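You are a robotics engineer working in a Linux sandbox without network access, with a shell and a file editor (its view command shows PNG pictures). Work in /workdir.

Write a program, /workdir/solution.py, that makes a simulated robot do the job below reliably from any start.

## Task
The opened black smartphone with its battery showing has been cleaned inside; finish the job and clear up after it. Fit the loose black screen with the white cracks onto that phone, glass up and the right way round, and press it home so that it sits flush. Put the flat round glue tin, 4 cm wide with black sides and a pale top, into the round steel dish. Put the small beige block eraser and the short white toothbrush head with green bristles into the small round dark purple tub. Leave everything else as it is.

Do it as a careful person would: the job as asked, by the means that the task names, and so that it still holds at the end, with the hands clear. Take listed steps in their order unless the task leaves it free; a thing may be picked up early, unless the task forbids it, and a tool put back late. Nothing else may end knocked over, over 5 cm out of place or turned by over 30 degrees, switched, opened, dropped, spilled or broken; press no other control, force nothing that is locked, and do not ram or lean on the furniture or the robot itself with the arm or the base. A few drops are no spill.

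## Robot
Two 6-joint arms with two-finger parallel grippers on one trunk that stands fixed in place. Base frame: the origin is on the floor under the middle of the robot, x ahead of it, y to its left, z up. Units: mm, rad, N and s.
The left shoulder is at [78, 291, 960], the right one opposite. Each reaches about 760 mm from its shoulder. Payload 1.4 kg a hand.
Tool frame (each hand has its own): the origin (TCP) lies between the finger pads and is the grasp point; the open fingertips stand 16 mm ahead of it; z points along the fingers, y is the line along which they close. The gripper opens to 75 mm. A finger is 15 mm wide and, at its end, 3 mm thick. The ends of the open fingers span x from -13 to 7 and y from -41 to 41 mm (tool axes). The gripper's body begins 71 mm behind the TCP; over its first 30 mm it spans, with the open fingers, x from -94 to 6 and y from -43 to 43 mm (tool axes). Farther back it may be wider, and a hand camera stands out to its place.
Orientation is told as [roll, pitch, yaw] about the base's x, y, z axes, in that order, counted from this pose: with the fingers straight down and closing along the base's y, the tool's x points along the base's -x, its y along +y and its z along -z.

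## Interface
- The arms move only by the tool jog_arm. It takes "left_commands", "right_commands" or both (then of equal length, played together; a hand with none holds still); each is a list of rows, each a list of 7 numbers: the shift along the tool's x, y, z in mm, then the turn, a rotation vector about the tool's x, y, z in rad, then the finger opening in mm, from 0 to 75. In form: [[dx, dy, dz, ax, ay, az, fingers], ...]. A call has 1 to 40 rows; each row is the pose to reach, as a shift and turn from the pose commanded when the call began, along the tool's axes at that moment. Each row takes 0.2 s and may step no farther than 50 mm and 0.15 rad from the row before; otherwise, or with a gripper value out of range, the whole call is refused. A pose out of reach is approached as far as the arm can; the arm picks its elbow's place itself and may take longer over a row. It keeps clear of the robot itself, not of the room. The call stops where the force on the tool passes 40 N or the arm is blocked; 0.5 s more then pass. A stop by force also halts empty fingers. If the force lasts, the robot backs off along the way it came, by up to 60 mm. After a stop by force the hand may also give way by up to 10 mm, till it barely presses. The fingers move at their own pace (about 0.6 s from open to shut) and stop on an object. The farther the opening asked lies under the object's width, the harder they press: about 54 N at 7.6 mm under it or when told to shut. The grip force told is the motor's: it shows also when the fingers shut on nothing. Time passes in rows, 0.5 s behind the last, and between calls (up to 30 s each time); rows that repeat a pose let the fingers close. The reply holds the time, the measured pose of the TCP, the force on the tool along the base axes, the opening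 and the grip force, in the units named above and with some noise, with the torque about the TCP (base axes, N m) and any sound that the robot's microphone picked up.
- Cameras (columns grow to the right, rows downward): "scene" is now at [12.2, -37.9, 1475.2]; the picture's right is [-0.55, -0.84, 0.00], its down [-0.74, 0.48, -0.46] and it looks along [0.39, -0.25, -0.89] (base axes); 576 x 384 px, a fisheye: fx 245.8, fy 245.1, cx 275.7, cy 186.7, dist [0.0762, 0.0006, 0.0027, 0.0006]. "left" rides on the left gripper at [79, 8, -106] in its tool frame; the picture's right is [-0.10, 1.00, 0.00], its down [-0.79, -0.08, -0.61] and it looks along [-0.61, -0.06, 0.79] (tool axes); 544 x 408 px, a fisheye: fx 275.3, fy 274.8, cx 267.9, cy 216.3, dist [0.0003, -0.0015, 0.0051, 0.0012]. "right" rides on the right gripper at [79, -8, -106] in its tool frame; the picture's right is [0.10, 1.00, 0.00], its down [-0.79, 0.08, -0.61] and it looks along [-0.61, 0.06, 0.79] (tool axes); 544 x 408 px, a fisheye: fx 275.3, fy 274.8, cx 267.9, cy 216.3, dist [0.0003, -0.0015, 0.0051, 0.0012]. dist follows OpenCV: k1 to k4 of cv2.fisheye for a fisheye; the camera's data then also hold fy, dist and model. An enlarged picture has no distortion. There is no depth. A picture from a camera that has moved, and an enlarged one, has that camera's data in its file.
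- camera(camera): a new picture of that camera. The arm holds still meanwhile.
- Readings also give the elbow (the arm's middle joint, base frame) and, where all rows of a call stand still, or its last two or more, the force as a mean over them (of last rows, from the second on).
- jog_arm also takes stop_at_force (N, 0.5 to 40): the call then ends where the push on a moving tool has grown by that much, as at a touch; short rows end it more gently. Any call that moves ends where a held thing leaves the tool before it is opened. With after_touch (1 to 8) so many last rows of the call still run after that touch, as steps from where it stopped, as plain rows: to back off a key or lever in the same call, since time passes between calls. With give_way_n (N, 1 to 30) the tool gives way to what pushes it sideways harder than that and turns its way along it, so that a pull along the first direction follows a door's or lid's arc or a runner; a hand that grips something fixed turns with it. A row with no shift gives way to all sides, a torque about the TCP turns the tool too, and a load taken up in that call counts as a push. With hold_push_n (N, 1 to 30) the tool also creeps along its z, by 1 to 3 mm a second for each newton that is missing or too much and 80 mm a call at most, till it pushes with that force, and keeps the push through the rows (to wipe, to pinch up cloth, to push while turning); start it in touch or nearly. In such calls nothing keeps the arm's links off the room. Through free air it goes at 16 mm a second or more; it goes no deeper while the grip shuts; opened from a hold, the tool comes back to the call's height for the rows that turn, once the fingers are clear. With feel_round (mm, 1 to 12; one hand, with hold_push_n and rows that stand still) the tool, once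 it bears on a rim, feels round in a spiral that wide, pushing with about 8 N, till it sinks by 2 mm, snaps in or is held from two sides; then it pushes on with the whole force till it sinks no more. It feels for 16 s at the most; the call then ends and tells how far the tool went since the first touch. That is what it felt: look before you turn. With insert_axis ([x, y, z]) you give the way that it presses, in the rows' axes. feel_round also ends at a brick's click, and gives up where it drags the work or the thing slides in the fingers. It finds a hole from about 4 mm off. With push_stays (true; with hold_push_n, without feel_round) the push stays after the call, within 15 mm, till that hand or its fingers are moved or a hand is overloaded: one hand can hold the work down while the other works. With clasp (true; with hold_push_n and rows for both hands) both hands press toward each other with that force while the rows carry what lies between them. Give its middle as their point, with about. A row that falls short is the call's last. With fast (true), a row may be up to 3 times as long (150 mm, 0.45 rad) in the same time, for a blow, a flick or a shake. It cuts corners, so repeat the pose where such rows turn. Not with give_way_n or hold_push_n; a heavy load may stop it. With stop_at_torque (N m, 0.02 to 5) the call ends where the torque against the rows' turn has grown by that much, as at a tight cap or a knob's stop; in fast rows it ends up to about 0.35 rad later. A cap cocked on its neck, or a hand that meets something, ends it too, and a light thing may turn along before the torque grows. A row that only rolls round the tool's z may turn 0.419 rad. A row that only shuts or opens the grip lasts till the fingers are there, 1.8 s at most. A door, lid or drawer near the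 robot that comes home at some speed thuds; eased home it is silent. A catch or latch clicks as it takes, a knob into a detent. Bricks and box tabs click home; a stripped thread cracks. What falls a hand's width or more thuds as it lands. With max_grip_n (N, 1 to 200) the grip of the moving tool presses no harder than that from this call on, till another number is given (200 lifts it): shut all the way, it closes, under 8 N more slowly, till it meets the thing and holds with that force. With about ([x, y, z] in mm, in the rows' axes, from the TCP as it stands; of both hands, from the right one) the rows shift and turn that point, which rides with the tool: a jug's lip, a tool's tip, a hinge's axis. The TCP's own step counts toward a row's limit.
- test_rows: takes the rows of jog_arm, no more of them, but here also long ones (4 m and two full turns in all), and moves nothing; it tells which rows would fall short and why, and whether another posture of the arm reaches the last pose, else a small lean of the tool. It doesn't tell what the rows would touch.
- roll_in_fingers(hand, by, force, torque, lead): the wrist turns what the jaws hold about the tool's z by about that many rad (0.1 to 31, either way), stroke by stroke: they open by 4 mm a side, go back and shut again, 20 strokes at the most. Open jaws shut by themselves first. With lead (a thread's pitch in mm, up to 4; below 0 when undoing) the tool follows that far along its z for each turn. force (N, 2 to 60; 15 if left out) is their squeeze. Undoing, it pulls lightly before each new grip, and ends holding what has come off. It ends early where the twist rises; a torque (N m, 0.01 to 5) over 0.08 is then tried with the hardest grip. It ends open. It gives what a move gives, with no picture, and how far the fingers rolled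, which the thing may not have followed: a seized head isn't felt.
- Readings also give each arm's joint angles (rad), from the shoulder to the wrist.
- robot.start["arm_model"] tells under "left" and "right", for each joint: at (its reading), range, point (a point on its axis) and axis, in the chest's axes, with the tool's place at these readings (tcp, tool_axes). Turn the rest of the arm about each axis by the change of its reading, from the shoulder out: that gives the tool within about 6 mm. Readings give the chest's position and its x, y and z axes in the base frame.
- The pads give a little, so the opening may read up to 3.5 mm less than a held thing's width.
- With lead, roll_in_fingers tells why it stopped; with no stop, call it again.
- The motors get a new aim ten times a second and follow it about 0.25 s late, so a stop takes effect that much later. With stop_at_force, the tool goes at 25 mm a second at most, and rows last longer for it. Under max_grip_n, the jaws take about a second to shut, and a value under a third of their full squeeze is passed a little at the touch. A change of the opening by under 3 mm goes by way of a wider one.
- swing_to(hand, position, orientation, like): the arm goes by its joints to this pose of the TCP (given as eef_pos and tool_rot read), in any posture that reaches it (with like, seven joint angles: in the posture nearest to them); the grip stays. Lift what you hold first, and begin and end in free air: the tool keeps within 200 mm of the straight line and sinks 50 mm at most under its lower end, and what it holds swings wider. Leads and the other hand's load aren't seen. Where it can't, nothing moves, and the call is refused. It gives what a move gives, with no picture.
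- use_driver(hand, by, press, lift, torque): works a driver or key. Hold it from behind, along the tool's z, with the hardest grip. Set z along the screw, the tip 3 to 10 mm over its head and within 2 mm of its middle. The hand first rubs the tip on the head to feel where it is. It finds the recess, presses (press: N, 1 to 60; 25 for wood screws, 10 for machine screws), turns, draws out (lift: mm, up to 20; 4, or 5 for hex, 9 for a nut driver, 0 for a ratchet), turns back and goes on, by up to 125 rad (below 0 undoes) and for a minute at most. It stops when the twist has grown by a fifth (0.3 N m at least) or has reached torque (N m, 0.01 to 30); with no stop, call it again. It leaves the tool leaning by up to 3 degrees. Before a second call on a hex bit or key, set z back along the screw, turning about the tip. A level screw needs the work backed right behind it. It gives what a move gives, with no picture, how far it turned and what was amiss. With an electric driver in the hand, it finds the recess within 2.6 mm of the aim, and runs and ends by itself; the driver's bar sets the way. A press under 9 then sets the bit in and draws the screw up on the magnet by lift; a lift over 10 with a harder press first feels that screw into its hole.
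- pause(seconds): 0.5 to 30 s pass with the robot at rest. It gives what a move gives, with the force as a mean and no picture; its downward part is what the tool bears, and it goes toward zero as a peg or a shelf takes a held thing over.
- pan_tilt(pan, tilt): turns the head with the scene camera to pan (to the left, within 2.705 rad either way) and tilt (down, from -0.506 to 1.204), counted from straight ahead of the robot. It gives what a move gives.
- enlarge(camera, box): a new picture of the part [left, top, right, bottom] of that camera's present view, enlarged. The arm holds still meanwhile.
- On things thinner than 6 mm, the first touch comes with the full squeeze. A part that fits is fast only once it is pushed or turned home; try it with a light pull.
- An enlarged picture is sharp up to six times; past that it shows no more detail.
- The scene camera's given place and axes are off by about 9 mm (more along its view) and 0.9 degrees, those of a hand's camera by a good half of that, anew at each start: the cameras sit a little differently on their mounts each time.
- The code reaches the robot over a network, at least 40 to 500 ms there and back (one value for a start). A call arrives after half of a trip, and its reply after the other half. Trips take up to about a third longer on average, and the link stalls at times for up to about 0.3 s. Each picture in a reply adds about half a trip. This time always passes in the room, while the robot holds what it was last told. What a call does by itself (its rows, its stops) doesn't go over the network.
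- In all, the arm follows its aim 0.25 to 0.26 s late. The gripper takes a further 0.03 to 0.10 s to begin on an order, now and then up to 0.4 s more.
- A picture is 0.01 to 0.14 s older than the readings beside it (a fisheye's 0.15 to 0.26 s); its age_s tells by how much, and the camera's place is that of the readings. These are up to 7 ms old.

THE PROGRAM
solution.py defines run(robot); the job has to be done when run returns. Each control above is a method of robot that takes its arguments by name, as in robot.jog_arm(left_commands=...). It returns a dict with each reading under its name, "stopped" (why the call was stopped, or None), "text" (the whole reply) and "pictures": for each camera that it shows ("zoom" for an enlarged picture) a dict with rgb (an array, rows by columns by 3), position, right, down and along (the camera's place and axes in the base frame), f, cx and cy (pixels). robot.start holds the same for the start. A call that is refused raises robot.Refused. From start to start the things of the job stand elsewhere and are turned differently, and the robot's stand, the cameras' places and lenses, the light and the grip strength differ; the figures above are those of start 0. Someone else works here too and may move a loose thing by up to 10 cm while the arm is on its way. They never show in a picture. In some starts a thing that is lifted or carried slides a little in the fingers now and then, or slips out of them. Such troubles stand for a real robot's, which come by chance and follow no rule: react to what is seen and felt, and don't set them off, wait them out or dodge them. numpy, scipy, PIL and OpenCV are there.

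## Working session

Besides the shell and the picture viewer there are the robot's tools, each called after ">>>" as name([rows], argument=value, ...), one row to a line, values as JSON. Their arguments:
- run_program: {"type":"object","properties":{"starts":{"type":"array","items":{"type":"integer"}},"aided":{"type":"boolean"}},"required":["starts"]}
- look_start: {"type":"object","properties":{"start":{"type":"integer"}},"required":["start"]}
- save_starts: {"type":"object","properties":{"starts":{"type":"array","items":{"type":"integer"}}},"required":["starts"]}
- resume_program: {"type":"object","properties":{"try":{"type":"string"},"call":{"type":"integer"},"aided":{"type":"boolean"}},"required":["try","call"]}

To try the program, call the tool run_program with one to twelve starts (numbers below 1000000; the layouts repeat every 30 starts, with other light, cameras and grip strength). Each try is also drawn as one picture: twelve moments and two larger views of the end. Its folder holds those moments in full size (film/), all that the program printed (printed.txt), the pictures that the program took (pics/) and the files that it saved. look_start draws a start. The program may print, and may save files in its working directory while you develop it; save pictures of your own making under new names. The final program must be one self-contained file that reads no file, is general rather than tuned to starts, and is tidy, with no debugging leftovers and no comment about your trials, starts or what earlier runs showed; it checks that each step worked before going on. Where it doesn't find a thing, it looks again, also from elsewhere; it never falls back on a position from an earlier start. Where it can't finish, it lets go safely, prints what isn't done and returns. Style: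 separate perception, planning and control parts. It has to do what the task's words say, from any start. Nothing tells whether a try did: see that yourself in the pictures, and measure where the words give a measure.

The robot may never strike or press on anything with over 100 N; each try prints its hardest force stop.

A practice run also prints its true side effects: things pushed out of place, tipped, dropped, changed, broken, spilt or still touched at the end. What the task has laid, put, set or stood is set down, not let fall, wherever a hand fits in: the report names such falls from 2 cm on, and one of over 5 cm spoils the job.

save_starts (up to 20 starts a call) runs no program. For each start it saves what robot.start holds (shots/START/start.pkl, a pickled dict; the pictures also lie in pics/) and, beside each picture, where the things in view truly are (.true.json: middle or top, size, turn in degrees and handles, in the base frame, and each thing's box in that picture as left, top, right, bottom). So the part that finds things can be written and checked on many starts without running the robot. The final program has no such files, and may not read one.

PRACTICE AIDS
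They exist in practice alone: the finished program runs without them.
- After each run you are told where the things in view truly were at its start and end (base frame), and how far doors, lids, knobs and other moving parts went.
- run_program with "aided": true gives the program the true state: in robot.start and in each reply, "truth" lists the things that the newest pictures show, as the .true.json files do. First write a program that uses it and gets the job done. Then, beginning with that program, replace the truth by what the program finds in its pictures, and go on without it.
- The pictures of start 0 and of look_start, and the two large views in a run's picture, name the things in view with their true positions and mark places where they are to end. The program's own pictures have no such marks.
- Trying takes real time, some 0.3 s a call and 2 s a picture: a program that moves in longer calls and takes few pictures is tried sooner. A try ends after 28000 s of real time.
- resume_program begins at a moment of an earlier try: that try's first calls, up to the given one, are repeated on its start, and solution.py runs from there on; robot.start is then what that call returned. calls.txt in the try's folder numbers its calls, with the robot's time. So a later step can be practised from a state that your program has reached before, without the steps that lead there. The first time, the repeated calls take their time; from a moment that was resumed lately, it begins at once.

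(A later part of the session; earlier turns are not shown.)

>>> run_program(starts=[107,108,109,110,111,112])

```text
start 107: the program ran to its end; ended at 342 s after 150 calls; force stops 0; side effects: none; picture: runs/056_start107/film.png
truly, at the start (base frame, mm): cracked phone middle [459.0, -94.0, 766.0], turned -93.0 degrees; UV glue tin middle [465.0, 45.0, 768.0], turned -90.0 degrees; screw dish top [658.0, -15.0, 784.0], turned -90.0 degrees; screw tub middle [390.0, 49.0, 780.0], turned -90.0 degrees; toothbrush head middle [523.0, 44.0, 769.0], turned -43.0 degrees; data plug middle [391.0, -381.0, 768.0], turned 165.0 degrees; abrasive pad middle [408.0, -413.0, 767.0], turned -91.0 degrees; back film middle [469.0, -396.0, 766.0], turned -90.0 degrees; steel tweezers arm middle [463.0, -358.0, 767.0], turned to 3.0 degrees (shut 3.0, open 0.0); steel tweezers middle [469.0, -356.0, 764.0], turned 16.0 degrees; tape wad middle [391.0, 242.0, 761.0], turned -90.0 degrees; flux syringe middle [474.0, -329.0, 766.0], turned -164.0 degrees; steel spatula middle [408.0, -254.0, 765.0], turned 54.0 degrees; laminator power switch middle [347.0, 375.0, 809.0], turned to -12.0 degrees (shut -12.0, open 12.0); backlight panel middle [476.0, 175.0, 761.0], turned -177.0 degrees; cracked screen middle [383.0, -90.0, 765.0], turned -92.0 degrees
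truly, at the end (base frame, mm): cracked phone middle [460.0, -94.0, 766.0], turned -93.0 degrees; UV glue tin middle [636.0, -24.0, 790.0], turned -105.0 degrees; screw dish top [658.0, -15.0, 784.0], turned -90.0 degrees; rubber eraser middle [387.0, 48.0, 773.0], turned -69.0 degrees; screw tub middle [390.0, 49.0, 780.0], turned -90.0 degrees; toothbrush head middle [393.0, 54.0, 785.0], turned -39.0 degrees; laminator lid middle [486.0, 402.0, 861.0], turned to -0.0 degrees (shut 0.0, open 100.0); glue crumb middle [397.0, -319.0, 764.0], turned -90.0 degrees; data plug middle [391.0, -381.0, 768.0], turned 165.0 degrees; steel spatula middle [408.0, -254.0, 765.0], turned 54.0 degrees; flux syringe plunger middle [437.0, -340.0, 766.0], slid to 0.0 (shut 0.0, open 19.0); black tweezers arm middle [446.0, -249.0, 767.0], turned to 3.0 degrees (shut 3.0, open 0.0); abrasive pad middle [408.0, -413.0, 767.0], turned -91.0 degrees; vacuum laminator middle [485.0, 402.0, 806.0], turned -90.0 degrees; black tweezers middle [453.0, -245.0, 764.0], turned 29.0 degrees; tape wad middle [391.0, 242.0, 761.0], turned -90.0 degrees
truly, parts that move: steel tweezers arm turns from 3 (shut) to 0 (open) degrees: 3 at the start, 3 to 3 on the way, 3 at the end; laminator power switch turns from -12 (shut) to 12 (open) degrees: -12 at the start, -12 to -12 on the way, -12 at the end; black tweezers arm turns from 3 (shut) to 0 (open) degrees: 3 at the start, 3 to 3 on the way, 3 at the end; laminator lid turns from 0 (shut) to 100 (open) degrees: -0 at the start, -0 to -0 on the way, -0 at the end; laminator start button slides from 0 (shut) to 2 (open) mm: -0 at the start, -0 to -0 on the way, -0 at the end; flux syringe plunger slides from 0 (shut) to 19 (open) mm: 0 at the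 start, 0 to 0 on the way, 0 at the end; three key slides from 0 (shut) to 1 (open) mm: -0 at the start, -0 to -0 on the way, -0 at the end; six key slides from 0 (shut) to 1 (open) mm: -0 at the start, -0 to -0 on the way, -0 at the end
The job is done.

start 108: the program ran to its end; ended at 330 s after 163 calls; force stops 0; side effects: none; picture: runs/056_start108/film.png
truly, at the start (base frame, mm): cracked phone middle [459.0, -44.0, 766.0], turned -93.0 degrees; UV glue tin middle [465.0, 95.0, 768.0], turned -90.0 degrees; screw dish top [658.0, 35.0, 784.0], turned -90.0 degrees; screw tub middle [383.0, 92.0, 781.0], turned 170.0 degrees; toothbrush head middle [523.0, 94.0, 769.0], turned -43.0 degrees; abrasive pad middle [408.0, -363.0, 767.0], turned -91.0 degrees; data plug middle [391.0, -330.0, 768.0], turned 165.0 degrees; tape wad middle [391.0, 292.0, 761.0], turned -90.0 degrees; back film middle [469.0, -346.0, 766.0], turned -90.0 degrees; flux syringe plunger middle [437.0, -290.0, 766.0], slid to 0.0 (shut 0.0, open 19.0); backlight panel middle [476.0, 225.0, 761.0], turned -177.0 degrees; laminator power switch middle [347.0, 425.0, 809.0], turned to -12.0 degrees (shut -12.0, open 12.0); steel tweezers arm middle [463.0, -308.0, 767.0], turned to 3.0 degrees (shut 3.0, open 0.0); steel tweezers middle [469.0, -306.0, 764.0], turned 16.0 degrees; flux syringe middle [474.0, -279.0, 766.0], turned -164.0 degrees; cracked screen middle [383.0, -40.0, 765.0], turned -92.0 degrees
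truly, at the end (base frame, mm): cracked phone middle [460.0, -44.0, 766.0], turned -93.0 degrees; UV glue tin middle [640.0, 39.0, 790.0], turned -157.0 degrees; screw dish top [658.0, 35.0, 784.0], turned -90.0 degrees; rubber eraser middle [385.0, 92.0, 773.0], turned -63.0 degrees; screw tub middle [383.0, 92.0, 781.0], turned 170.0 degrees; toothbrush head middle [383.0, 96.0, 784.0], turned -38.0 degrees; laminator lid middle [486.0, 452.0, 861.0], turned to -0.0 degrees (shut 0.0, open 100.0); tape wad middle [391.0, 292.0, 761.0], turned -90.0 degrees; contact strip middle [388.0, 279.0, 760.0], turned -90.0 degrees; data plug middle [391.0, -330.0, 768.0], turned 165.0 degrees; contact strip middle [393.0, 277.0, 760.0], turned -90.0 degrees; glue crumb middle [397.0, -269.0, 764.0], turned -90.0 degrees; abrasive pad middle [408.0, -363.0, 767.0], turned -91.0 degrees; flux syringe plunger middle [437.0, -290.0, 766.0], slid to 0.0 (shut 0.0, open 19.0); steel spatula middle [408.0, -204.0, 765.0], turned 54.0 degrees; vacuum laminator middle [485.0, 452.0, 806.0], turned -90.0 degrees
truly, parts that move: flux syringe plunger slides from 0 (shut) to 19 (open) mm: 0 at the start, 0 to 0 on the way, 0 at the end; laminator power switch turns from -12 (shut) to 12 (open) degrees: -12 at the start, -12 to -12 on the way, -12 at the end; steel tweezers arm turns from 3 (shut) to 0 (open) degrees: 3 at the start, 3 to 3 on the way, 3 at the end; black tweezers arm turns from 3 (shut) to 0 (open) degrees: 3 at the start, 3 to 3 on the way, 3 at the end; laminator lid turns from 0 (shut) to 100 (open) degrees: -0 at the start, -0 to -0 on the way, -0 at the end; laminator start button slides from 0 (shut) to 2 (open) mm: -0 at the start, -0 to -0 on the way, -0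 at the end; glue syringe plunger slides from 0 (shut) to 19 (open) mm: 0 at the start, 0 to 0 on the way, 0 at the end
Starting over: the brush has moved
The job is done.

start 109: the program ran to its end; ended at 398 s after 170 calls; force stops 0; side effects: none; picture: runs/056_start109/film.png
truly, at the start (base frame, mm): cracked phone middle [459.0, -44.0, 766.0], turned -93.0 degrees; UV glue tin middle [465.0, 95.0, 768.0], turned -90.0 degrees; screw dish top [658.0, 35.0, 784.0], turned -90.0 degrees; rubber eraser middle [581.0, -55.0, 773.0], turned -90.0 degrees; screw tub middle [390.0, 99.0, 780.0], turned -90.0 degrees; toothbrush head middle [523.0, 94.0, 769.0], turned -43.0 degrees; abrasive pad middle [408.0, -363.0, 767.0], turned -91.0 degrees; tape wad middle [391.0, 292.0, 761.0], turned -90.0 degrees; data plug middle [391.0, -330.0, 768.0], turned 165.0 degrees; backlight panel middle [476.0, 225.0, 761.0], turned -177.0 degrees; cracked screen middle [383.0, -40.0, 765.0], turned -92.0 degrees; glue crumb middle [397.0, -269.0, 764.0], turned -90.0 degrees; charging port flex middle [534.0, 116.0, 766.0], turned -118.0 degrees; back film middle [469.0, -346.0, 766.0], turned -90.0 degrees; flux syringe plunger middle [437.0, -290.0, 766.0], slid to 0.0 (shut 0.0, open 19.0); laminator power switch middle [347.0, 425.0, 809.0], turned to -12.0 degrees (shut -12.0, open 12.0)
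truly, at the end (base frame, mm): cracked phone middle [460.0, -44.0, 766.0], turned -93.0 degrees; UV glue tin middle [636.0, 39.0, 790.0], turned -156.0 degrees; screw dish top [658.0, 35.0, 784.0], turned -90.0 degrees; rubber eraser middle [393.0, 101.0, 773.0], turned -63.0 degrees; screw tub middle [390.0, 99.0, 780.0], turned -90.0 degrees; toothbrush head middle [385.0, 103.0, 784.0], turned -49.0 degrees; laminator lid middle [486.0, 452.0, 861.0], turned to -0.0 degrees (shut 0.0, open 100.0); tape wad middle [391.0, 292.0, 761.0], turned -90.0 degrees; contact strip middle [388.0, 279.0, 760.0], turned -90.0 degrees; contact strip middle [393.0, 277.0, 760.0], turned -90.0 degrees; data plug middle [391.0, -330.0, 768.0], turned 165.0 degrees; glue crumb middle [397.0, -269.0, 764.0], turned -90.0 degrees; abrasive pad middle [408.0, -363.0, 767.0], turned -91.0 degrees; vacuum laminator middle [485.0, 452.0, 806.0], turned -90.0 degrees; flux syringe plunger middle [437.0, -290.0, 766.0], slid to 0.0 (shut 0.0, open 19.0); steel spatula middle [408.0, -204.0, 765.0], turned 54.0 degrees
truly, parts that move: flux syringe plunger slides from 0 (shut) to 19 (open) mm: 0 at the start, 0 to 0 on the way, 0 at the end; laminator power switch turns from -12 (shut) to 12 (open) degrees: -12 at the start, -12 to -12 on the way, -12 at the end; steel tweezers arm turns from 3 (shut) to 0 (open) degrees: 3 at the start, 3 to 3 on the way, 3 at the end; laminator lid turns from 0 (shut) to 100 (open) degrees: -0 at the start, -0 to -0 on the way, -0 at the end; laminator start button slides from 0 (shut) to 2 (open) mm: -0 at the start, -0 to -0 on the way, -0 at the end; black tweezers arm turns from 3 (shut) to 0 (open) degrees: 3 at the start, 3 to 3 on the way,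 3 at the end; glue syringe plunger slides from 0 (shut) to 19 (open) mm: 0 at the start, 0 to 0 on the way, 0 at the end
Starting over: stopped in row 8 (right hand): the held thing left the tool; the commanded pose is now the measured one
The job is done.

start 110: the program ran to its end; ended at 356 s after 164 calls; force stops 0; side effects: none; picture: runs/056_start110/film.png
truly, at the start (base frame, mm): cracked phone middle [459.0, -44.0, 766.0], turned -93.0 degrees; UV glue tin middle [465.0, 95.0, 768.0], turned -90.0 degrees; screw dish top [658.0, 35.0, 784.0], turned -90.0 degrees; rubber eraser middle [581.0, -55.0, 773.0], turned -90.0 degrees; screw tub middle [377.0, 87.0, 780.0], turned 91.0 degrees; toothbrush head middle [523.0, 94.0, 769.0], turned -43.0 degrees; tape wad middle [391.0, 292.0, 761.0], turned -90.0 degrees; cracked screen middle [383.0, -40.0, 765.0], turned -92.0 degrees; backlight panel middle [476.0, 225.0, 761.0], turned -177.0 degrees; steel spatula middle [408.0, -204.0, 765.0], turned 54.0 degrees; laminator power switch middle [347.0, 425.0, 809.0], turned to -12.0 degrees (shut -12.0, open 12.0); phone battery middle [458.0, -54.0, 766.0], turned -93.0 degrees; charging port flex middle [534.0, 116.0, 766.0], turned -118.0 degrees; black tweezers arm middle [446.0, -199.0, 767.0], turned to 3.0 degrees (shut 3.0, open 0.0); black tweezers middle [453.0, -195.0, 764.0], turned 29.0 degrees; glue crumb middle [397.0, -269.0, 764.0], turned -90.0 degrees
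truly, at the end (base frame, mm): cracked phone middle [459.0, -44.0, 766.0], turned -93.0 degrees; UV glue tin middle [641.0, 36.0, 790.0], turned -140.0 degrees; screw dish top [658.0, 35.0, 784.0], turned -90.0 degrees; rubber eraser middle [377.0, 84.0, 772.0], turned -67.0 degrees; screw tub middle [377.0, 87.0, 780.0], turned 91.0 degrees; toothbrush head middle [380.0, 91.0, 783.0], turned -41.0 degrees; laminator lid middle [486.0, 452.0, 861.0], turned to -0.0 degrees (shut 0.0, open 100.0); tape wad middle [391.0, 292.0, 761.0], turned -90.0 degrees; contact strip middle [388.0, 279.0, 760.0], turned -90.0 degrees; contact strip middle [394.0, 277.0, 760.0], turned -90.0 degrees; data plug middle [391.0, -331.0, 768.0], turned 165.0 degrees; glue crumb middle [397.0, -269.0, 764.0], turned -90.0 degrees; abrasive pad middle [408.0, -363.0, 767.0], turned -91.0 degrees; vacuum laminator middle [485.0, 452.0, 806.0], turned -90.0 degrees; flux syringe plunger middle [437.0, -290.0, 766.0], slid to 0.0 (shut 0.0, open 19.0); steel spatula middle [408.0, -204.0, 765.0], turned 54.0 degrees
truly, parts that move: laminator power switch turns from -12 (shut) to 12 (open) degrees: -12 at the start, -12 to -12 on the way, -12 at the end; black tweezers arm turns from 3 (shut) to 0 (open) degrees: 3 at the start, 3 to 3 on the way, 3 at the end; glue syringe plunger slides from 0 (shut) to 19 (open) mm: 0 at the start, 0 to 0 on the way, 0 at the end; flux syringe plunger slides from 0 (shut) to 19 (open) mm: 0 at the start, 0 to 0 on the way, 0 at the end; laminator lid turns from 0 (shut) to 100 (open) degrees: -0 at the start, -0 to -0 on the way, -0 at the end; laminator start button slides from 0 (shut) to 2 (open) mm: -0 at the start, -0 to -0 on the way, -0 at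 the end; steel tweezers arm turns from 3 (shut) to 0 (open) degrees: 3 at the start, 3 to 3 on the way, 3 at the end
Starting over: the tin has moved
The job is done.

start 111: the program ran to its end; ended at 321 s after 160 calls; force stops 0; side effects: none; picture: runs/056_start111/film.png
truly, at the start (base frame, mm): cracked phone middle [409.0, -44.0, 766.0], turned -93.0 degrees; UV glue tin middle [415.0, 95.0, 768.0], turned -90.0 degrees; screw dish top [608.0, 35.0, 784.0], turned -90.0 degrees; rubber eraser middle [531.0, -55.0, 773.0], turned -90.0 degrees; screw tub middle [336.0, 94.0, 781.0], turned -21.0 degrees; toothbrush head middle [473.0, 94.0, 769.0], turned -43.0 degrees; cracked screen middle [333.0, -40.0, 765.0], turned -92.0 degrees; phone battery middle [408.0, -54.0, 766.0], turned -93.0 degrees; steel spatula middle [358.0, -204.0, 765.0], turned 54.0 degrees; black tweezers arm middle [396.0, -199.0, 767.0], turned to 3.0 degrees (shut 3.0, open 0.0); black tweezers middle [403.0, -195.0, 764.0], turned 29.0 degrees; tape wad middle [341.0, 292.0, 761.0], turned -90.0 degrees; backlight panel middle [426.0, 225.0, 761.0], turned -177.0 degrees; glue syringe plunger middle [417.0, -207.0, 766.0], slid to 0.0 (shut 0.0, open 19.0); glue syringe middle [449.0, -189.0, 766.0], turned -150.0 degrees; glue crumb middle [347.0, -269.0, 764.0], turned -90.0 degrees
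truly, at the end (base frame, mm): cracked phone middle [410.0, -44.0, 766.0], turned -93.0 degrees; UV glue tin middle [587.0, 20.0, 790.0], turned -124.0 degrees; screw dish top [608.0, 35.0, 784.0], turned -90.0 degrees; rubber eraser middle [339.0, 95.0, 773.0], turned -63.0 degrees; screw tub middle [336.0, 93.0, 781.0], turned -21.0 degrees; toothbrush head middle [338.0, 95.0, 790.0], turned -38.0 degrees; laminator lid middle [436.0, 452.0, 861.0], turned to -0.0 degrees (shut 0.0, open 100.0); tape wad middle [341.0, 292.0, 761.0], turned -90.0 degrees; contact strip middle [338.0, 279.0, 760.0], turned -90.0 degrees; contact strip middle [343.0, 277.0, 760.0], turned -90.0 degrees; spray pump middle [635.0, 277.0, 924.0], slid to -0.0 (shut 0.0, open 6.0); vacuum laminator middle [435.0, 452.0, 806.0], turned -90.0 degrees; data plug middle [341.0, -330.0, 768.0], turned 165.0 degrees; glue crumb middle [347.0, -269.0, 764.0], turned -90.0 degrees; abrasive pad middle [358.0, -363.0, 767.0], turned -91.0 degrees; backlight panel middle [426.0, 225.0, 761.0], turned -177.0 degrees
truly, parts that move: black tweezers arm turns from 3 (shut) to 0 (open) degrees: 3 at the start, 3 to 3 on the way, 3 at the end; glue syringe plunger slides from 0 (shut) to 19 (open) mm: 0 at the start, 0 to 0 on the way, 0 at the end; flux syringe plunger slides from 0 (shut) to 19 (open) mm: 0 at the start, 0 to 0 on the way, 0 at the end; laminator lid turns from 0 (shut) to 100 (open) degrees: -0 at the start, -0 to -0 on the way, -0 at the end; laminator power switch turns from -12 (shut) to 12 (open) degrees: -12 at the start, -12 to -12 on the way, -12 at the end; laminator start button slides from 0 (shut) to 2 (open) mm: -0 at the start, -0 to -0 on the way, -0 at the end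; spray pump slides from 0 (shut) to 6 (open) mm: -0 at the start, -0 to -0 on the way, -0 at the end
Starting over: the tin has moved
The job is done.

start 112: the program ran to its end; ended at 436 s after 210 calls; force stops 0; side effects: none; picture: runs/056_start112/film.png
truly, at the start (base frame, mm): cracked phone middle [459.0, -44.0, 766.0], turned -93.0 degrees; UV glue tin middle [465.0, 95.0, 768.0], turned -90.0 degrees; screw dish top [658.0, 35.0, 784.0], turned -90.0 degrees; rubber eraser middle [581.0, -55.0, 773.0], turned -90.0 degrees; screw tub middle [386.0, 97.0, 781.0], turned 155.0 degrees; toothbrush head middle [523.0, 94.0, 769.0], turned -43.0 degrees; abrasive pad middle [408.0, -363.0, 767.0], turned -91.0 degrees; data plug middle [391.0, -330.0, 768.0], turned 165.0 degrees; tape wad middle [391.0, 292.0, 761.0], turned -90.0 degrees; flux syringe plunger middle [437.0, -290.0, 766.0], slid to 0.0 (shut 0.0, open 19.0); back film middle [469.0, -346.0, 766.0], turned -90.0 degrees; steel tweezers arm middle [463.0, -308.0, 767.0], turned to 3.0 degrees (shut 3.0, open 0.0); steel tweezers middle [469.0, -306.0, 764.0], turned 16.0 degrees; backlight panel middle [476.0, 225.0, 761.0], turned -177.0 degrees; laminator power switch middle [347.0, 425.0, 809.0], turned to -12.0 degrees (shut -12.0, open 12.0); flux syringe middle [474.0, -279.0, 766.0], turned -164.0 degrees
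truly, at the end (base frame, mm): cracked phone middle [459.0, -44.0, 766.0], turned -93.0 degrees; UV glue tin middle [642.0, 27.0, 790.0], turned -105.0 degrees; screw dish top [658.0, 35.0, 784.0], turned -90.0 degrees; rubber eraser middle [387.0, 97.0, 773.0], turned -65.0 degrees; screw tub middle [386.0, 97.0, 781.0], turned 155.0 degrees; toothbrush head middle [387.0, 99.0, 790.0], turned -30.0 degrees; laminator lid middle [486.0, 452.0, 861.0], turned to -0.0 degrees (shut 0.0, open 100.0); data plug middle [391.0, -330.0, 768.0], turned 165.0 degrees; glue crumb middle [397.0, -269.0, 764.0], turned -90.0 degrees; abrasive pad middle [408.0, -363.0, 767.0], turned -91.0 degrees; flux syringe plunger middle [437.0, -290.0, 766.0], slid to 0.0 (shut 0.0, open 19.0); steel spatula middle [408.0, -204.0, 765.0], turned 54.0 degrees; tape wad middle [391.0, 292.0, 761.0], turned -90.0 degrees; contact strip middle [388.0, 279.0, 760.0], turned -90.0 degrees; contact strip middle [393.0, 277.0, 760.0], turned -90.0 degrees; steel tweezers arm middle [463.0, -308.0, 767.0], turned to 3.0 degrees (shut 3.0, open 0.0)
truly, parts that move: flux syringe plunger slides from 0 (shut) to 19 (open) mm: 0 at the start, 0 to 0 on the way, 0 at the end; steel tweezers arm turns from 3 (shut) to 0 (open) degrees: 3 at the start, 3 to 3 on the way, 3 at the end; laminator power switch turns from -12 (shut) to 12 (open) degrees: -12 at the start, -12 to -12 on the way, -12 at the end; black tweezers arm turns from 3 (shut) to 0 (open) degrees: 3 at the start, 3 to 3 on the way, 3 at the end; laminator lid turns from 0 (shut) to 100 (open) degrees: -0 at the start, -0 to -0 on the way, -0 at the end; laminator start button slides from 0 (shut) to 2 (open) mm: -0 at the start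, -0 to -0 on the way, -0 at the end; glue syringe plunger slides from 0 (shut) to 19 (open) mm: 0 at the start, 0 to 0 on the way, 0 at the end
Starting over: stopped in row 10 (right hand): the held thing left the tool; the commanded pose is now the measured one
Starting over: the eraser is not where it was
The job is done.
```

>>> run_program(starts=[113,114,115,116,117,118])

```text
start 113: the program ran to its end; ended at 294 s after 155 calls; force stops 0; side effects: none; picture: runs/057_start113/film.png
truly, at the start (base frame, mm): cracked phone middle [409.0, -44.0, 766.0], turned -93.0 degrees; UV glue tin middle [415.0, 95.0, 768.0], turned -90.0 degrees; screw dish top [608.0, 35.0, 784.0], turned -90.0 degrees; rubber eraser middle [531.0, -55.0, 773.0], turned -90.0 degrees; screw tub middle [340.0, 99.0, 780.0], turned -90.0 degrees; toothbrush head middle [473.0, 94.0, 769.0], turned -43.0 degrees; backlight panel middle [426.0, 225.0, 761.0], turned -177.0 degrees; cracked screen middle [333.0, -40.0, 765.0], turned -92.0 degrees; charging port flex middle [484.0, 116.0, 766.0], turned -118.0 degrees; tape wad middle [341.0, 292.0, 761.0], turned -90.0 degrees; phone battery middle [408.0, -54.0, 766.0], turned -93.0 degrees; abrasive pad middle [358.0, -363.0, 767.0], turned -91.0 degrees; data plug middle [341.0, -331.0, 768.0], turned 165.0 degrees; round pry pick middle [513.0, 38.0, 764.0], turned -90.0 degrees; camera bezel middle [497.0, 4.0, 764.0], turned -90.0 degrees; plastic disc middle [491.0, -30.0, 763.0], turned -90.0 degrees
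truly, at the end (base frame, mm): cracked phone middle [409.0, -44.0, 766.0], turned -93.0 degrees; UV glue tin middle [588.0, 41.0, 790.0], turned -155.0 degrees; screw dish top [608.0, 35.0, 784.0], turned -90.0 degrees; rubber eraser middle [337.0, 94.0, 773.0], turned -62.0 degrees; screw tub middle [340.0, 99.0, 780.0], turned -90.0 degrees; toothbrush head middle [342.0, 110.0, 784.0], turned -36.0 degrees; laminator lid middle [436.0, 452.0, 861.0], turned to -0.0 degrees (shut 0.0, open 100.0); data plug middle [341.0, -331.0, 768.0], turned 165.0 degrees; tape wad middle [341.0, 292.0, 761.0], turned -90.0 degrees; contact strip middle [338.0, 279.0, 760.0], turned -90.0 degrees; contact strip middle [344.0, 277.0, 760.0], turned -90.0 degrees; glue crumb middle [347.0, -269.0, 764.0], turned -90.0 degrees; abrasive pad middle [358.0, -363.0, 767.0], turned -91.0 degrees; spray pump middle [635.0, 277.0, 924.0], slid to -0.0 (shut 0.0, open 6.0); flux syringe plunger middle [387.0, -290.0, 766.0], slid to 0.0 (shut 0.0, open 19.0); vacuum laminator middle [435.0, 452.0, 806.0], turned -90.0 degrees
truly, parts that move: flux syringe plunger slides from 0 (shut) to 19 (open) mm: 0 at the start, 0 to 0 on the way, 0 at the end; steel tweezers arm turns from 3 (shut) to 0 (open) degrees: 3 at the start, 3 to 3 on the way, 3 at the end; laminator lid turns from 0 (shut) to 100 (open) degrees: -0 at the start, -0 to -0 on the way, -0 at the end; laminator power switch turns from -12 (shut) to 12 (open) degrees: -12 at the start, -12 to -12 on the way, -12 at the end; laminator start button slides from 0 (shut) to 2 (open) mm: -0 at the start, -0 to -0 on the way, -0 at the end; spray pump slides from 0 (shut) to 6 (open) mm: -0 at the start, -0 to -0 on the way,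 -0 at the end; black tweezers arm turns from 3 (shut) to 0 (open) degrees: 3 at the start, 3 to 3 on the way, 3 at the end; glue syringe plunger slides from 0 (shut) to 19 (open) mm: 0 at the start, 0 to 0 on the way, 0 at the end
The job is done.

start 114: the program ran to its end; ended at 308 s after 151 calls; force stops 0; side effects: none; picture: runs/057_start114/film.png
truly, at the start (base frame, mm): cracked phone middle [459.0, 6.0, 766.0], turned -93.0 degrees; UV glue tin middle [465.0, 145.0, 768.0], turned -90.0 degrees; screw dish top [658.0, 85.0, 784.0], turned -90.0 degrees; rubber eraser middle [581.0, -5.0, 773.0], turned -90.0 degrees; screw tub middle [390.0, 149.0, 780.0], turned -90.0 degrees; toothbrush head middle [523.0, 144.0, 769.0], turned -43.0 degrees; tape wad middle [391.0, 342.0, 761.0], turned -90.0 degrees; backlight panel middle [476.0, 275.0, 761.0], turned -177.0 degrees; abrasive pad middle [408.0, -313.0, 767.0], turned -91.0 degrees; data plug middle [391.0, -281.0, 768.0], turned 165.0 degrees; laminator power switch middle [347.0, 475.0, 809.0], turned to -12.0 degrees (shut -12.0, open 12.0); charging port flex middle [534.0, 166.0, 766.0], turned -118.0 degrees; back film middle [469.0, -296.0, 766.0], turned -90.0 degrees; cracked screen middle [383.0, 10.0, 765.0], turned -92.0 degrees; steel tweezers arm middle [463.0, -258.0, 767.0], turned to 3.0 degrees (shut 3.0, open 0.0); steel tweezers middle [469.0, -256.0, 764.0], turned 16.0 degrees
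truly, at the end (base frame, mm): cracked phone middle [459.0, 6.0, 766.0], turned -93.0 degrees; UV glue tin middle [640.0, 92.0, 790.0], turned -145.0 degrees; screw dish top [658.0, 85.0, 784.0], turned -90.0 degrees; rubber eraser middle [390.0, 149.0, 773.0], turned -103.0 degrees; screw tub middle [390.0, 149.0, 780.0], turned -90.0 degrees; toothbrush head middle [389.0, 152.0, 783.0], turned -31.0 degrees; laminator lid middle [486.0, 502.0, 861.0], turned to -0.0 degrees (shut 0.0, open 100.0); contact strip middle [388.0, 329.0, 760.0], turned -90.0 degrees; tape wad middle [391.0, 342.0, 761.0], turned -90.0 degrees; contact strip middle [394.0, 327.0, 760.0], turned -90.0 degrees; data plug middle [391.0, -281.0, 768.0], turned 165.0 degrees; abrasive pad middle [408.0, -313.0, 767.0], turned -91.0 degrees; glue crumb middle [397.0, -219.0, 764.0], turned -90.0 degrees; film tab middle [447.0, 236.0, 760.0], turned -90.0 degrees; flux syringe plunger middle [437.0, -240.0, 766.0], slid to 0.0 (shut 0.0, open 19.0)
truly, parts that move: laminator power switch turns from -12 (shut) to 12 (open) degrees: -12 at the start, -12 to -12 on the way, -12 at the end; steel tweezers arm turns from 3 (shut) to 0 (open) degrees: 3 at the start, 3 to 3 on the way, 3 at the end; flux syringe plunger slides from 0 (shut) to 19 (open) mm: 0 at the start, 0 to 0 on the way, 0 at the end; laminator lid turns from 0 (shut) to 100 (open) degrees: -0 at the start, -0 to -0 on the way, -0 at the end; laminator start button slides from 0 (shut) to 2 (open) mm: -0 at the start, -0 to -0 on the way, -0 at the end; black tweezers arm turns from 3 (shut) to 0 (open) degrees: 3 at the start, 3 to 3 on the way, 3 at the end; glue syringe plunger slides from 0 (shut) to 19 (open) mm: 0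 at the start, 0 to 0 on the way, 0 at the end
The job is done.

start 115: the program ran to its end; ended at 374 s after 177 calls; force stops 0; side effects: none; picture: runs/057_start115/film.png
truly, at the start (base frame, mm): cracked phone middle [409.0, 6.0, 766.0], turned -93.0 degrees; UV glue tin middle [415.0, 145.0, 768.0], turned -90.0 degrees; screw dish top [608.0, 85.0, 784.0], turned -90.0 degrees; rubber eraser middle [531.0, -5.0, 773.0], turned -90.0 degrees; screw tub middle [340.0, 149.0, 780.0], turned -90.0 degrees; toothbrush head middle [473.0, 144.0, 769.0], turned -43.0 degrees; cracked screen middle [333.0, 10.0, 765.0], turned -92.0 degrees; steel spatula middle [358.0, -154.0, 765.0], turned 54.0 degrees; black tweezers arm middle [396.0, -149.0, 767.0], turned to 3.0 degrees (shut 3.0, open 0.0); black tweezers middle [403.0, -145.0, 764.0], turned 29.0 degrees; glue crumb middle [347.0, -219.0, 764.0], turned -90.0 degrees; phone battery middle [408.0, -4.0, 766.0], turned -93.0 degrees; glue syringe plunger middle [417.0, -158.0, 766.0], slid to 0.0 (shut 0.0, open 19.0); tape wad middle [341.0, 342.0, 761.0], turned -90.0 degrees; glue syringe middle [449.0, -139.0, 766.0], turned -150.0 degrees; backlight panel middle [426.0, 275.0, 761.0], turned -177.0 degrees
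truly, at the end (base frame, mm): cracked phone middle [410.0, 6.0, 766.0], turned -94.0 degrees; UV glue tin middle [587.0, 87.0, 790.0], turned -156.0 degrees; screw dish top [608.0, 85.0, 784.0], turned -90.0 degrees; rubber eraser middle [334.0, 152.0, 773.0], turned -109.0 degrees; screw tub middle [340.0, 149.0, 780.0], turned -90.0 degrees; toothbrush head middle [342.0, 150.0, 785.0], turned -35.0 degrees; laminator lid middle [436.0, 502.0, 861.0], turned to -0.0 degrees (shut 0.0, open 100.0); data plug middle [341.0, -281.0, 768.0], turned 165.0 degrees; abrasive pad middle [358.0, -313.0, 767.0], turned -91.0 degrees; contact strip middle [338.0, 329.0, 760.0], turned -90.0 degrees; contact strip middle [344.0, 327.0, 760.0], turned -90.0 degrees; tape wad middle [341.0, 342.0, 761.0], turned -90.0 degrees; spray pump middle [635.0, 327.0, 924.0], slid to -0.0 (shut 0.0, open 6.0); glue crumb middle [347.0, -219.0, 764.0], turned -90.0 degrees; flux syringe plunger middle [387.0, -240.0, 766.0], slid to 0.0 (shut 0.0, open 19.0); steel tweezers arm middle [413.0, -258.0, 767.0], turned to 3.0 degrees (shut 3.0, open 0.0)
truly, parts that move: black tweezers arm turns from 3 (shut) to 0 (open) degrees: 3 at the start, 3 to 3 on the way, 3 at the end; glue syringe plunger slides from 0 (shut) to 19 (open) mm: 0 at the start, 0 to 0 on the way, 0 at the end; flux syringe plunger slides from 0 (shut) to 19 (open) mm: 0 at the start, 0 to 0 on the way, 0 at the end; laminator lid turns from 0 (shut) to 100 (open) degrees: -0 at the start, -0 to -0 on the way, -0 at the end; laminator power switch turns from -12 (shut) to 12 (open) degrees: -12 at the start, -12 to -12 on the way, -12 at the end; spray pump slides from 0 (shut) to 6 (open) mm: -0 at the start,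 -0 to -0 on the way, -0 at the end; laminator start button slides from 0 (shut) to 2 (open) mm: -0 at the start, -0 to -0 on the way, -0 at the end; steel tweezers arm turns from 3 (shut) to 0 (open) degrees: 3 at the start, 3 to 3 on the way, 3 at the end
Starting over: the brush has moved
The job is done.

start 116: the program ran to its end; ended at 272 s after 138 calls; force stops 0; side effects: none; picture: runs/057_start116/film.png
truly, at the start (base frame, mm): cracked phone middle [409.0, -44.0, 766.0], turned -93.0 degrees; UV glue tin middle [415.0, 95.0, 768.0], turned -90.0 degrees; screw dish top [608.0, 35.0, 784.0], turned -90.0 degrees; rubber eraser middle [531.0, -55.0, 773.0], turned -90.0 degrees; screw tub middle [340.0, 99.0, 780.0], turned -90.0 degrees; toothbrush head middle [473.0, 94.0, 769.0], turned -43.0 degrees; cracked screen middle [333.0, -40.0, 765.0], turned -92.0 degrees; steel spatula middle [358.0, -204.0, 765.0], turned 54.0 degrees; phone battery middle [408.0, -54.0, 766.0], turned -93.0 degrees; black tweezers arm middle [396.0, -199.0, 767.0], turned to 3.0 degrees (shut 3.0, open 0.0); black tweezers middle [403.0, -195.0, 764.0], turned 29.0 degrees; glue syringe plunger middle [417.0, -207.0, 766.0], slid to 0.0 (shut 0.0, open 19.0); glue syringe middle [449.0, -189.0, 766.0], turned -150.0 degrees; glue crumb middle [347.0, -269.0, 764.0], turned -90.0 degrees; steel spudger middle [442.0, -230.0, 766.0], turned 23.0 degrees; flux syringe plunger middle [387.0, -290.0, 766.0], slid to 0.0 (shut 0.0, open 19.0)
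truly, at the end (base frame, mm): cracked phone middle [409.0, -44.0, 766.0], turned -93.0 degrees; UV glue tin middle [585.0, 45.0, 790.0], turned -155.0 degrees; screw dish top [608.0, 35.0, 784.0], turned -90.0 degrees; rubber eraser middle [340.0, 98.0, 773.0], turned -28.0 degrees; screw tub middle [340.0, 99.0, 780.0], turned -90.0 degrees; toothbrush head middle [336.0, 105.0, 784.0], turned -40.0 degrees; laminator lid middle [436.0, 452.0, 861.0], turned to -0.0 degrees (shut 0.0, open 100.0); data plug middle [341.0, -330.0, 768.0], turned 165.0 degrees; glue crumb middle [347.0, -269.0, 764.0], turned -90.0 degrees; abrasive pad middle [358.0, -363.0, 767.0], turned -91.0 degrees; flux syringe plunger middle [387.0, -290.0, 766.0], slid to 0.0 (shut 0.0, open 19.0); steel tweezers arm middle [413.0, -308.0, 767.0], turned to 3.0 degrees (shut 3.0, open 0.0); steel spatula middle [358.0, -204.0, 765.0], turned 54.0 degrees; flux syringe middle [424.0, -279.0, 766.0], turned -164.0 degrees; steel tweezers middle [419.0, -306.0, 764.0], turned 16.0 degrees; back film middle [419.0, -346.0, 766.0], turned -90.0 degrees
truly, parts that move: black tweezers arm turns from 3 (shut) to 0 (open) degrees: 3 at the start, 3 to 3 on the way, 3 at the end; glue syringe plunger slides from 0 (shut) to 19 (open) mm: 0 at the start, 0 to 0 on the way, 0 at the end; flux syringe plunger slides from 0 (shut) to 19 (open) mm: 0 at the start, 0 to 0 on the way, 0 at the end; laminator lid turns from 0 (shut) to 100 (open) degrees: -0 at the start, -0 to -0 on the way, -0 at the end; laminator power switch turns from -12 (shut) to 12 (open) degrees: -12 at the start, -12 to -12 on the way, -12 at the end; laminator start button slides from 0 (shut) to 2 (open) mm: -0 at the start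, -0 to -0 on the way, -0 at the end; steel tweezers arm turns from 3 (shut) to 0 (open) degrees: 3 at the start, 3 to 3 on the way, 3 at the end
The job is done.

start 117: the program ran to its end; ended at 324 s after 167 calls; force stops 0; side effects: none; picture: runs/057_start117/film.png
truly, at the start (base frame, mm): cracked phone middle [459.0, 6.0, 766.0], turned -93.0 degrees; UV glue tin middle [465.0, 145.0, 768.0], turned -90.0 degrees; screw dish top [658.0, 85.0, 784.0], turned -90.0 degrees; rubber eraser middle [581.0, -5.0, 773.0], turned -90.0 degrees; screw tub middle [390.0, 149.0, 780.0], turned -90.0 degrees; toothbrush head middle [523.0, 144.0, 769.0], turned -43.0 degrees; tape wad middle [391.0, 342.0, 761.0], turned -90.0 degrees; abrasive pad middle [408.0, -313.0, 767.0], turned -91.0 degrees; data plug middle [391.0, -280.0, 768.0], turned 165.0 degrees; backlight panel middle [476.0, 275.0, 761.0], turned -177.0 degrees; laminator power switch middle [347.0, 475.0, 809.0], turned to -12.0 degrees (shut -12.0, open 12.0); back film middle [469.0, -296.0, 766.0], turned -90.0 degrees; glue crumb middle [397.0, -219.0, 764.0], turned -90.0 degrees; flux syringe plunger middle [437.0, -240.0, 766.0], slid to 0.0 (shut 0.0, open 19.0); steel tweezers arm middle [463.0, -258.0, 767.0], turned to 3.0 degrees (shut 3.0, open 0.0); charging port flex middle [534.0, 166.0, 766.0], turned -118.0 degrees
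truly, at the end (base frame, mm): cracked phone middle [459.0, 6.0, 766.0], turned -93.0 degrees; UV glue tin middle [642.0, 76.0, 790.0], turned -131.0 degrees; screw dish top [658.0, 85.0, 784.0], turned -90.0 degrees; rubber eraser middle [388.0, 150.0, 773.0], turned -104.0 degrees; screw tub middle [390.0, 149.0, 780.0], turned -90.0 degrees; toothbrush head middle [389.0, 152.0, 786.0], turned -27.0 degrees; data plug middle [391.0, -280.0, 768.0], turned 165.0 degrees; abrasive pad middle [408.0, -313.0, 767.0], turned -91.0 degrees; glue crumb middle [397.0, -219.0, 764.0], turned -90.0 degrees; laminator lid middle [486.0, 502.0, 861.0], turned to -0.0 degrees (shut 0.0, open 100.0); contact strip middle [388.0, 329.0, 760.0], turned -90.0 degrees; flux syringe plunger middle [437.0, -240.0, 766.0], slid to 0.0 (shut 0.0, open 19.0); contact strip middle [393.0, 327.0, 760.0], turned -90.0 degrees; tape wad middle [391.0, 342.0, 761.0], turned -90.0 degrees; steel tweezers arm middle [463.0, -258.0, 767.0], turned to 3.0 degrees (shut 3.0, open 0.0); steel tweezers middle [469.0, -256.0, 764.0], turned 16.0 degrees
truly, parts that move: laminator power switch turns from -12 (shut) to 12 (open) degrees: -12 at the start, -12 to -12 on the way, -12 at the end; flux syringe plunger slides from 0 (shut) to 19 (open) mm: 0 at the start, 0 to 0 on the way, 0 at the end; steel tweezers arm turns from 3 (shut) to 0 (open) degrees: 3 at the start, 3 to 3 on the way, 3 at the end; laminator lid turns from 0 (shut) to 100 (open) degrees: -0 at the start, -0 to -0 on the way, -0 at the end; laminator start button slides from 0 (shut) to 2 (open) mm: -0 at the start, -0 to -0 on the way, -0 at the end; black tweezers arm turns from 3 (shut) to 0 (open) degrees: 3 at the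 start, 3 to 3 on the way, 3 at the end; glue syringe plunger slides from 0 (shut) to 19 (open) mm: 0 at the start, 0 to 0 on the way, 0 at the end
Starting over: the tin has moved
The job is done.

start 118: the program ran to its end; ended at 427 s after 182 calls; force stops 0; side effects: none; picture: runs/057_start118/film.png
truly, at the start (base frame, mm): cracked phone middle [409.0, 6.0, 766.0], turned -93.0 degrees; UV glue tin middle [415.0, 145.0, 768.0], turned -90.0 degrees; screw dish top [608.0, 85.0, 784.0], turned -90.0 degrees; rubber eraser middle [531.0, -5.0, 773.0], turned -90.0 degrees; screw tub middle [340.0, 149.0, 780.0], turned -90.0 degrees; toothbrush head middle [473.0, 144.0, 769.0], turned -43.0 degrees; tape wad middle [341.0, 342.0, 761.0], turned -90.0 degrees; backlight panel middle [426.0, 275.0, 761.0], turned -177.0 degrees; steel spatula middle [358.0, -154.0, 765.0], turned 54.0 degrees; charging port flex middle [484.0, 166.0, 766.0], turned -118.0 degrees; cracked screen middle [333.0, 10.0, 765.0], turned -92.0 degrees; laminator power switch middle [297.0, 475.0, 809.0], turned to -12.0 degrees (shut -12.0, open 12.0); black tweezers arm middle [396.0, -149.0, 767.0], turned to 3.0 degrees (shut 3.0, open 0.0); black tweezers middle [403.0, -145.0, 764.0], turned 29.0 degrees; glue crumb middle [347.0, -219.0, 764.0], turned -90.0 degrees; glue syringe plunger middle [417.0, -158.0, 766.0], slid to 0.0 (shut 0.0, open 19.0)
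truly, at the end (base frame, mm): cracked phone middle [409.0, 6.0, 766.0], turned -93.0 degrees; UV glue tin middle [591.0, 77.0, 790.0], turned -89.0 degrees; screw dish top [608.0, 85.0, 784.0], turned -90.0 degrees; rubber eraser middle [340.0, 150.0, 773.0], turned -82.0 degrees; screw tub middle [340.0, 149.0, 780.0], turned -90.0 degrees; toothbrush head middle [339.0, 151.0, 783.0], turned -51.0 degrees; laminator lid middle [436.0, 502.0, 861.0], turned to -0.0 degrees (shut 0.0, open 100.0); data plug middle [341.0, -281.0, 768.0], turned 165.0 degrees; contact strip middle [338.0, 329.0, 760.0], turned -90.0 degrees; contact strip middle [344.0, 327.0, 760.0], turned -90.0 degrees; tape wad middle [341.0, 342.0, 761.0], turned -90.0 degrees; abrasive pad middle [358.0, -313.0, 767.0], turned -91.0 degrees; spray pump middle [635.0, 327.0, 924.0], slid to -0.0 (shut 0.0, open 6.0); glue crumb middle [347.0, -219.0, 764.0], turned -90.0 degrees; flux syringe plunger middle [387.0, -240.0, 766.0], slid to 0.0 (shut 0.0, open 19.0); film tab middle [397.0, 236.0, 760.0], turned -90.0 degrees
truly, parts that move: laminator power switch turns from -12 (shut) to 12 (open) degrees: -12 at the start, -12 to -12 on the way, -12 at the end; black tweezers arm turns from 3 (shut) to 0 (open) degrees: 3 at the start, 3 to 3 on the way, 3 at the end; glue syringe plunger slides from 0 (shut) to 19 (open) mm: 0 at the start, 0 to 0 on the way, 0 at the end; flux syringe plunger slides from 0 (shut) to 19 (open) mm: 0 at the start, 0 to 0 on the way, 0 at the end; laminator lid turns from 0 (shut) to 100 (open) degrees: -0 at the start, -0 to -0 on the way, -0 at the end; spray pump slides from 0 (shut) to 6 (open) mm: -0 at the start, -0 to -0 on the way, -0 at the end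; laminator start button slides from 0 (shut) to 2 (open) mm: -0 at the start, -0 to -0 on the way, -0 at the end; steel tweezers arm turns from 3 (shut) to 0 (open) degrees: 3 at the start, 3 to 3 on the way, 3 at the end
Starting over: the tin has moved
Starting over: the fingers missed the eraser
The job is done.
```

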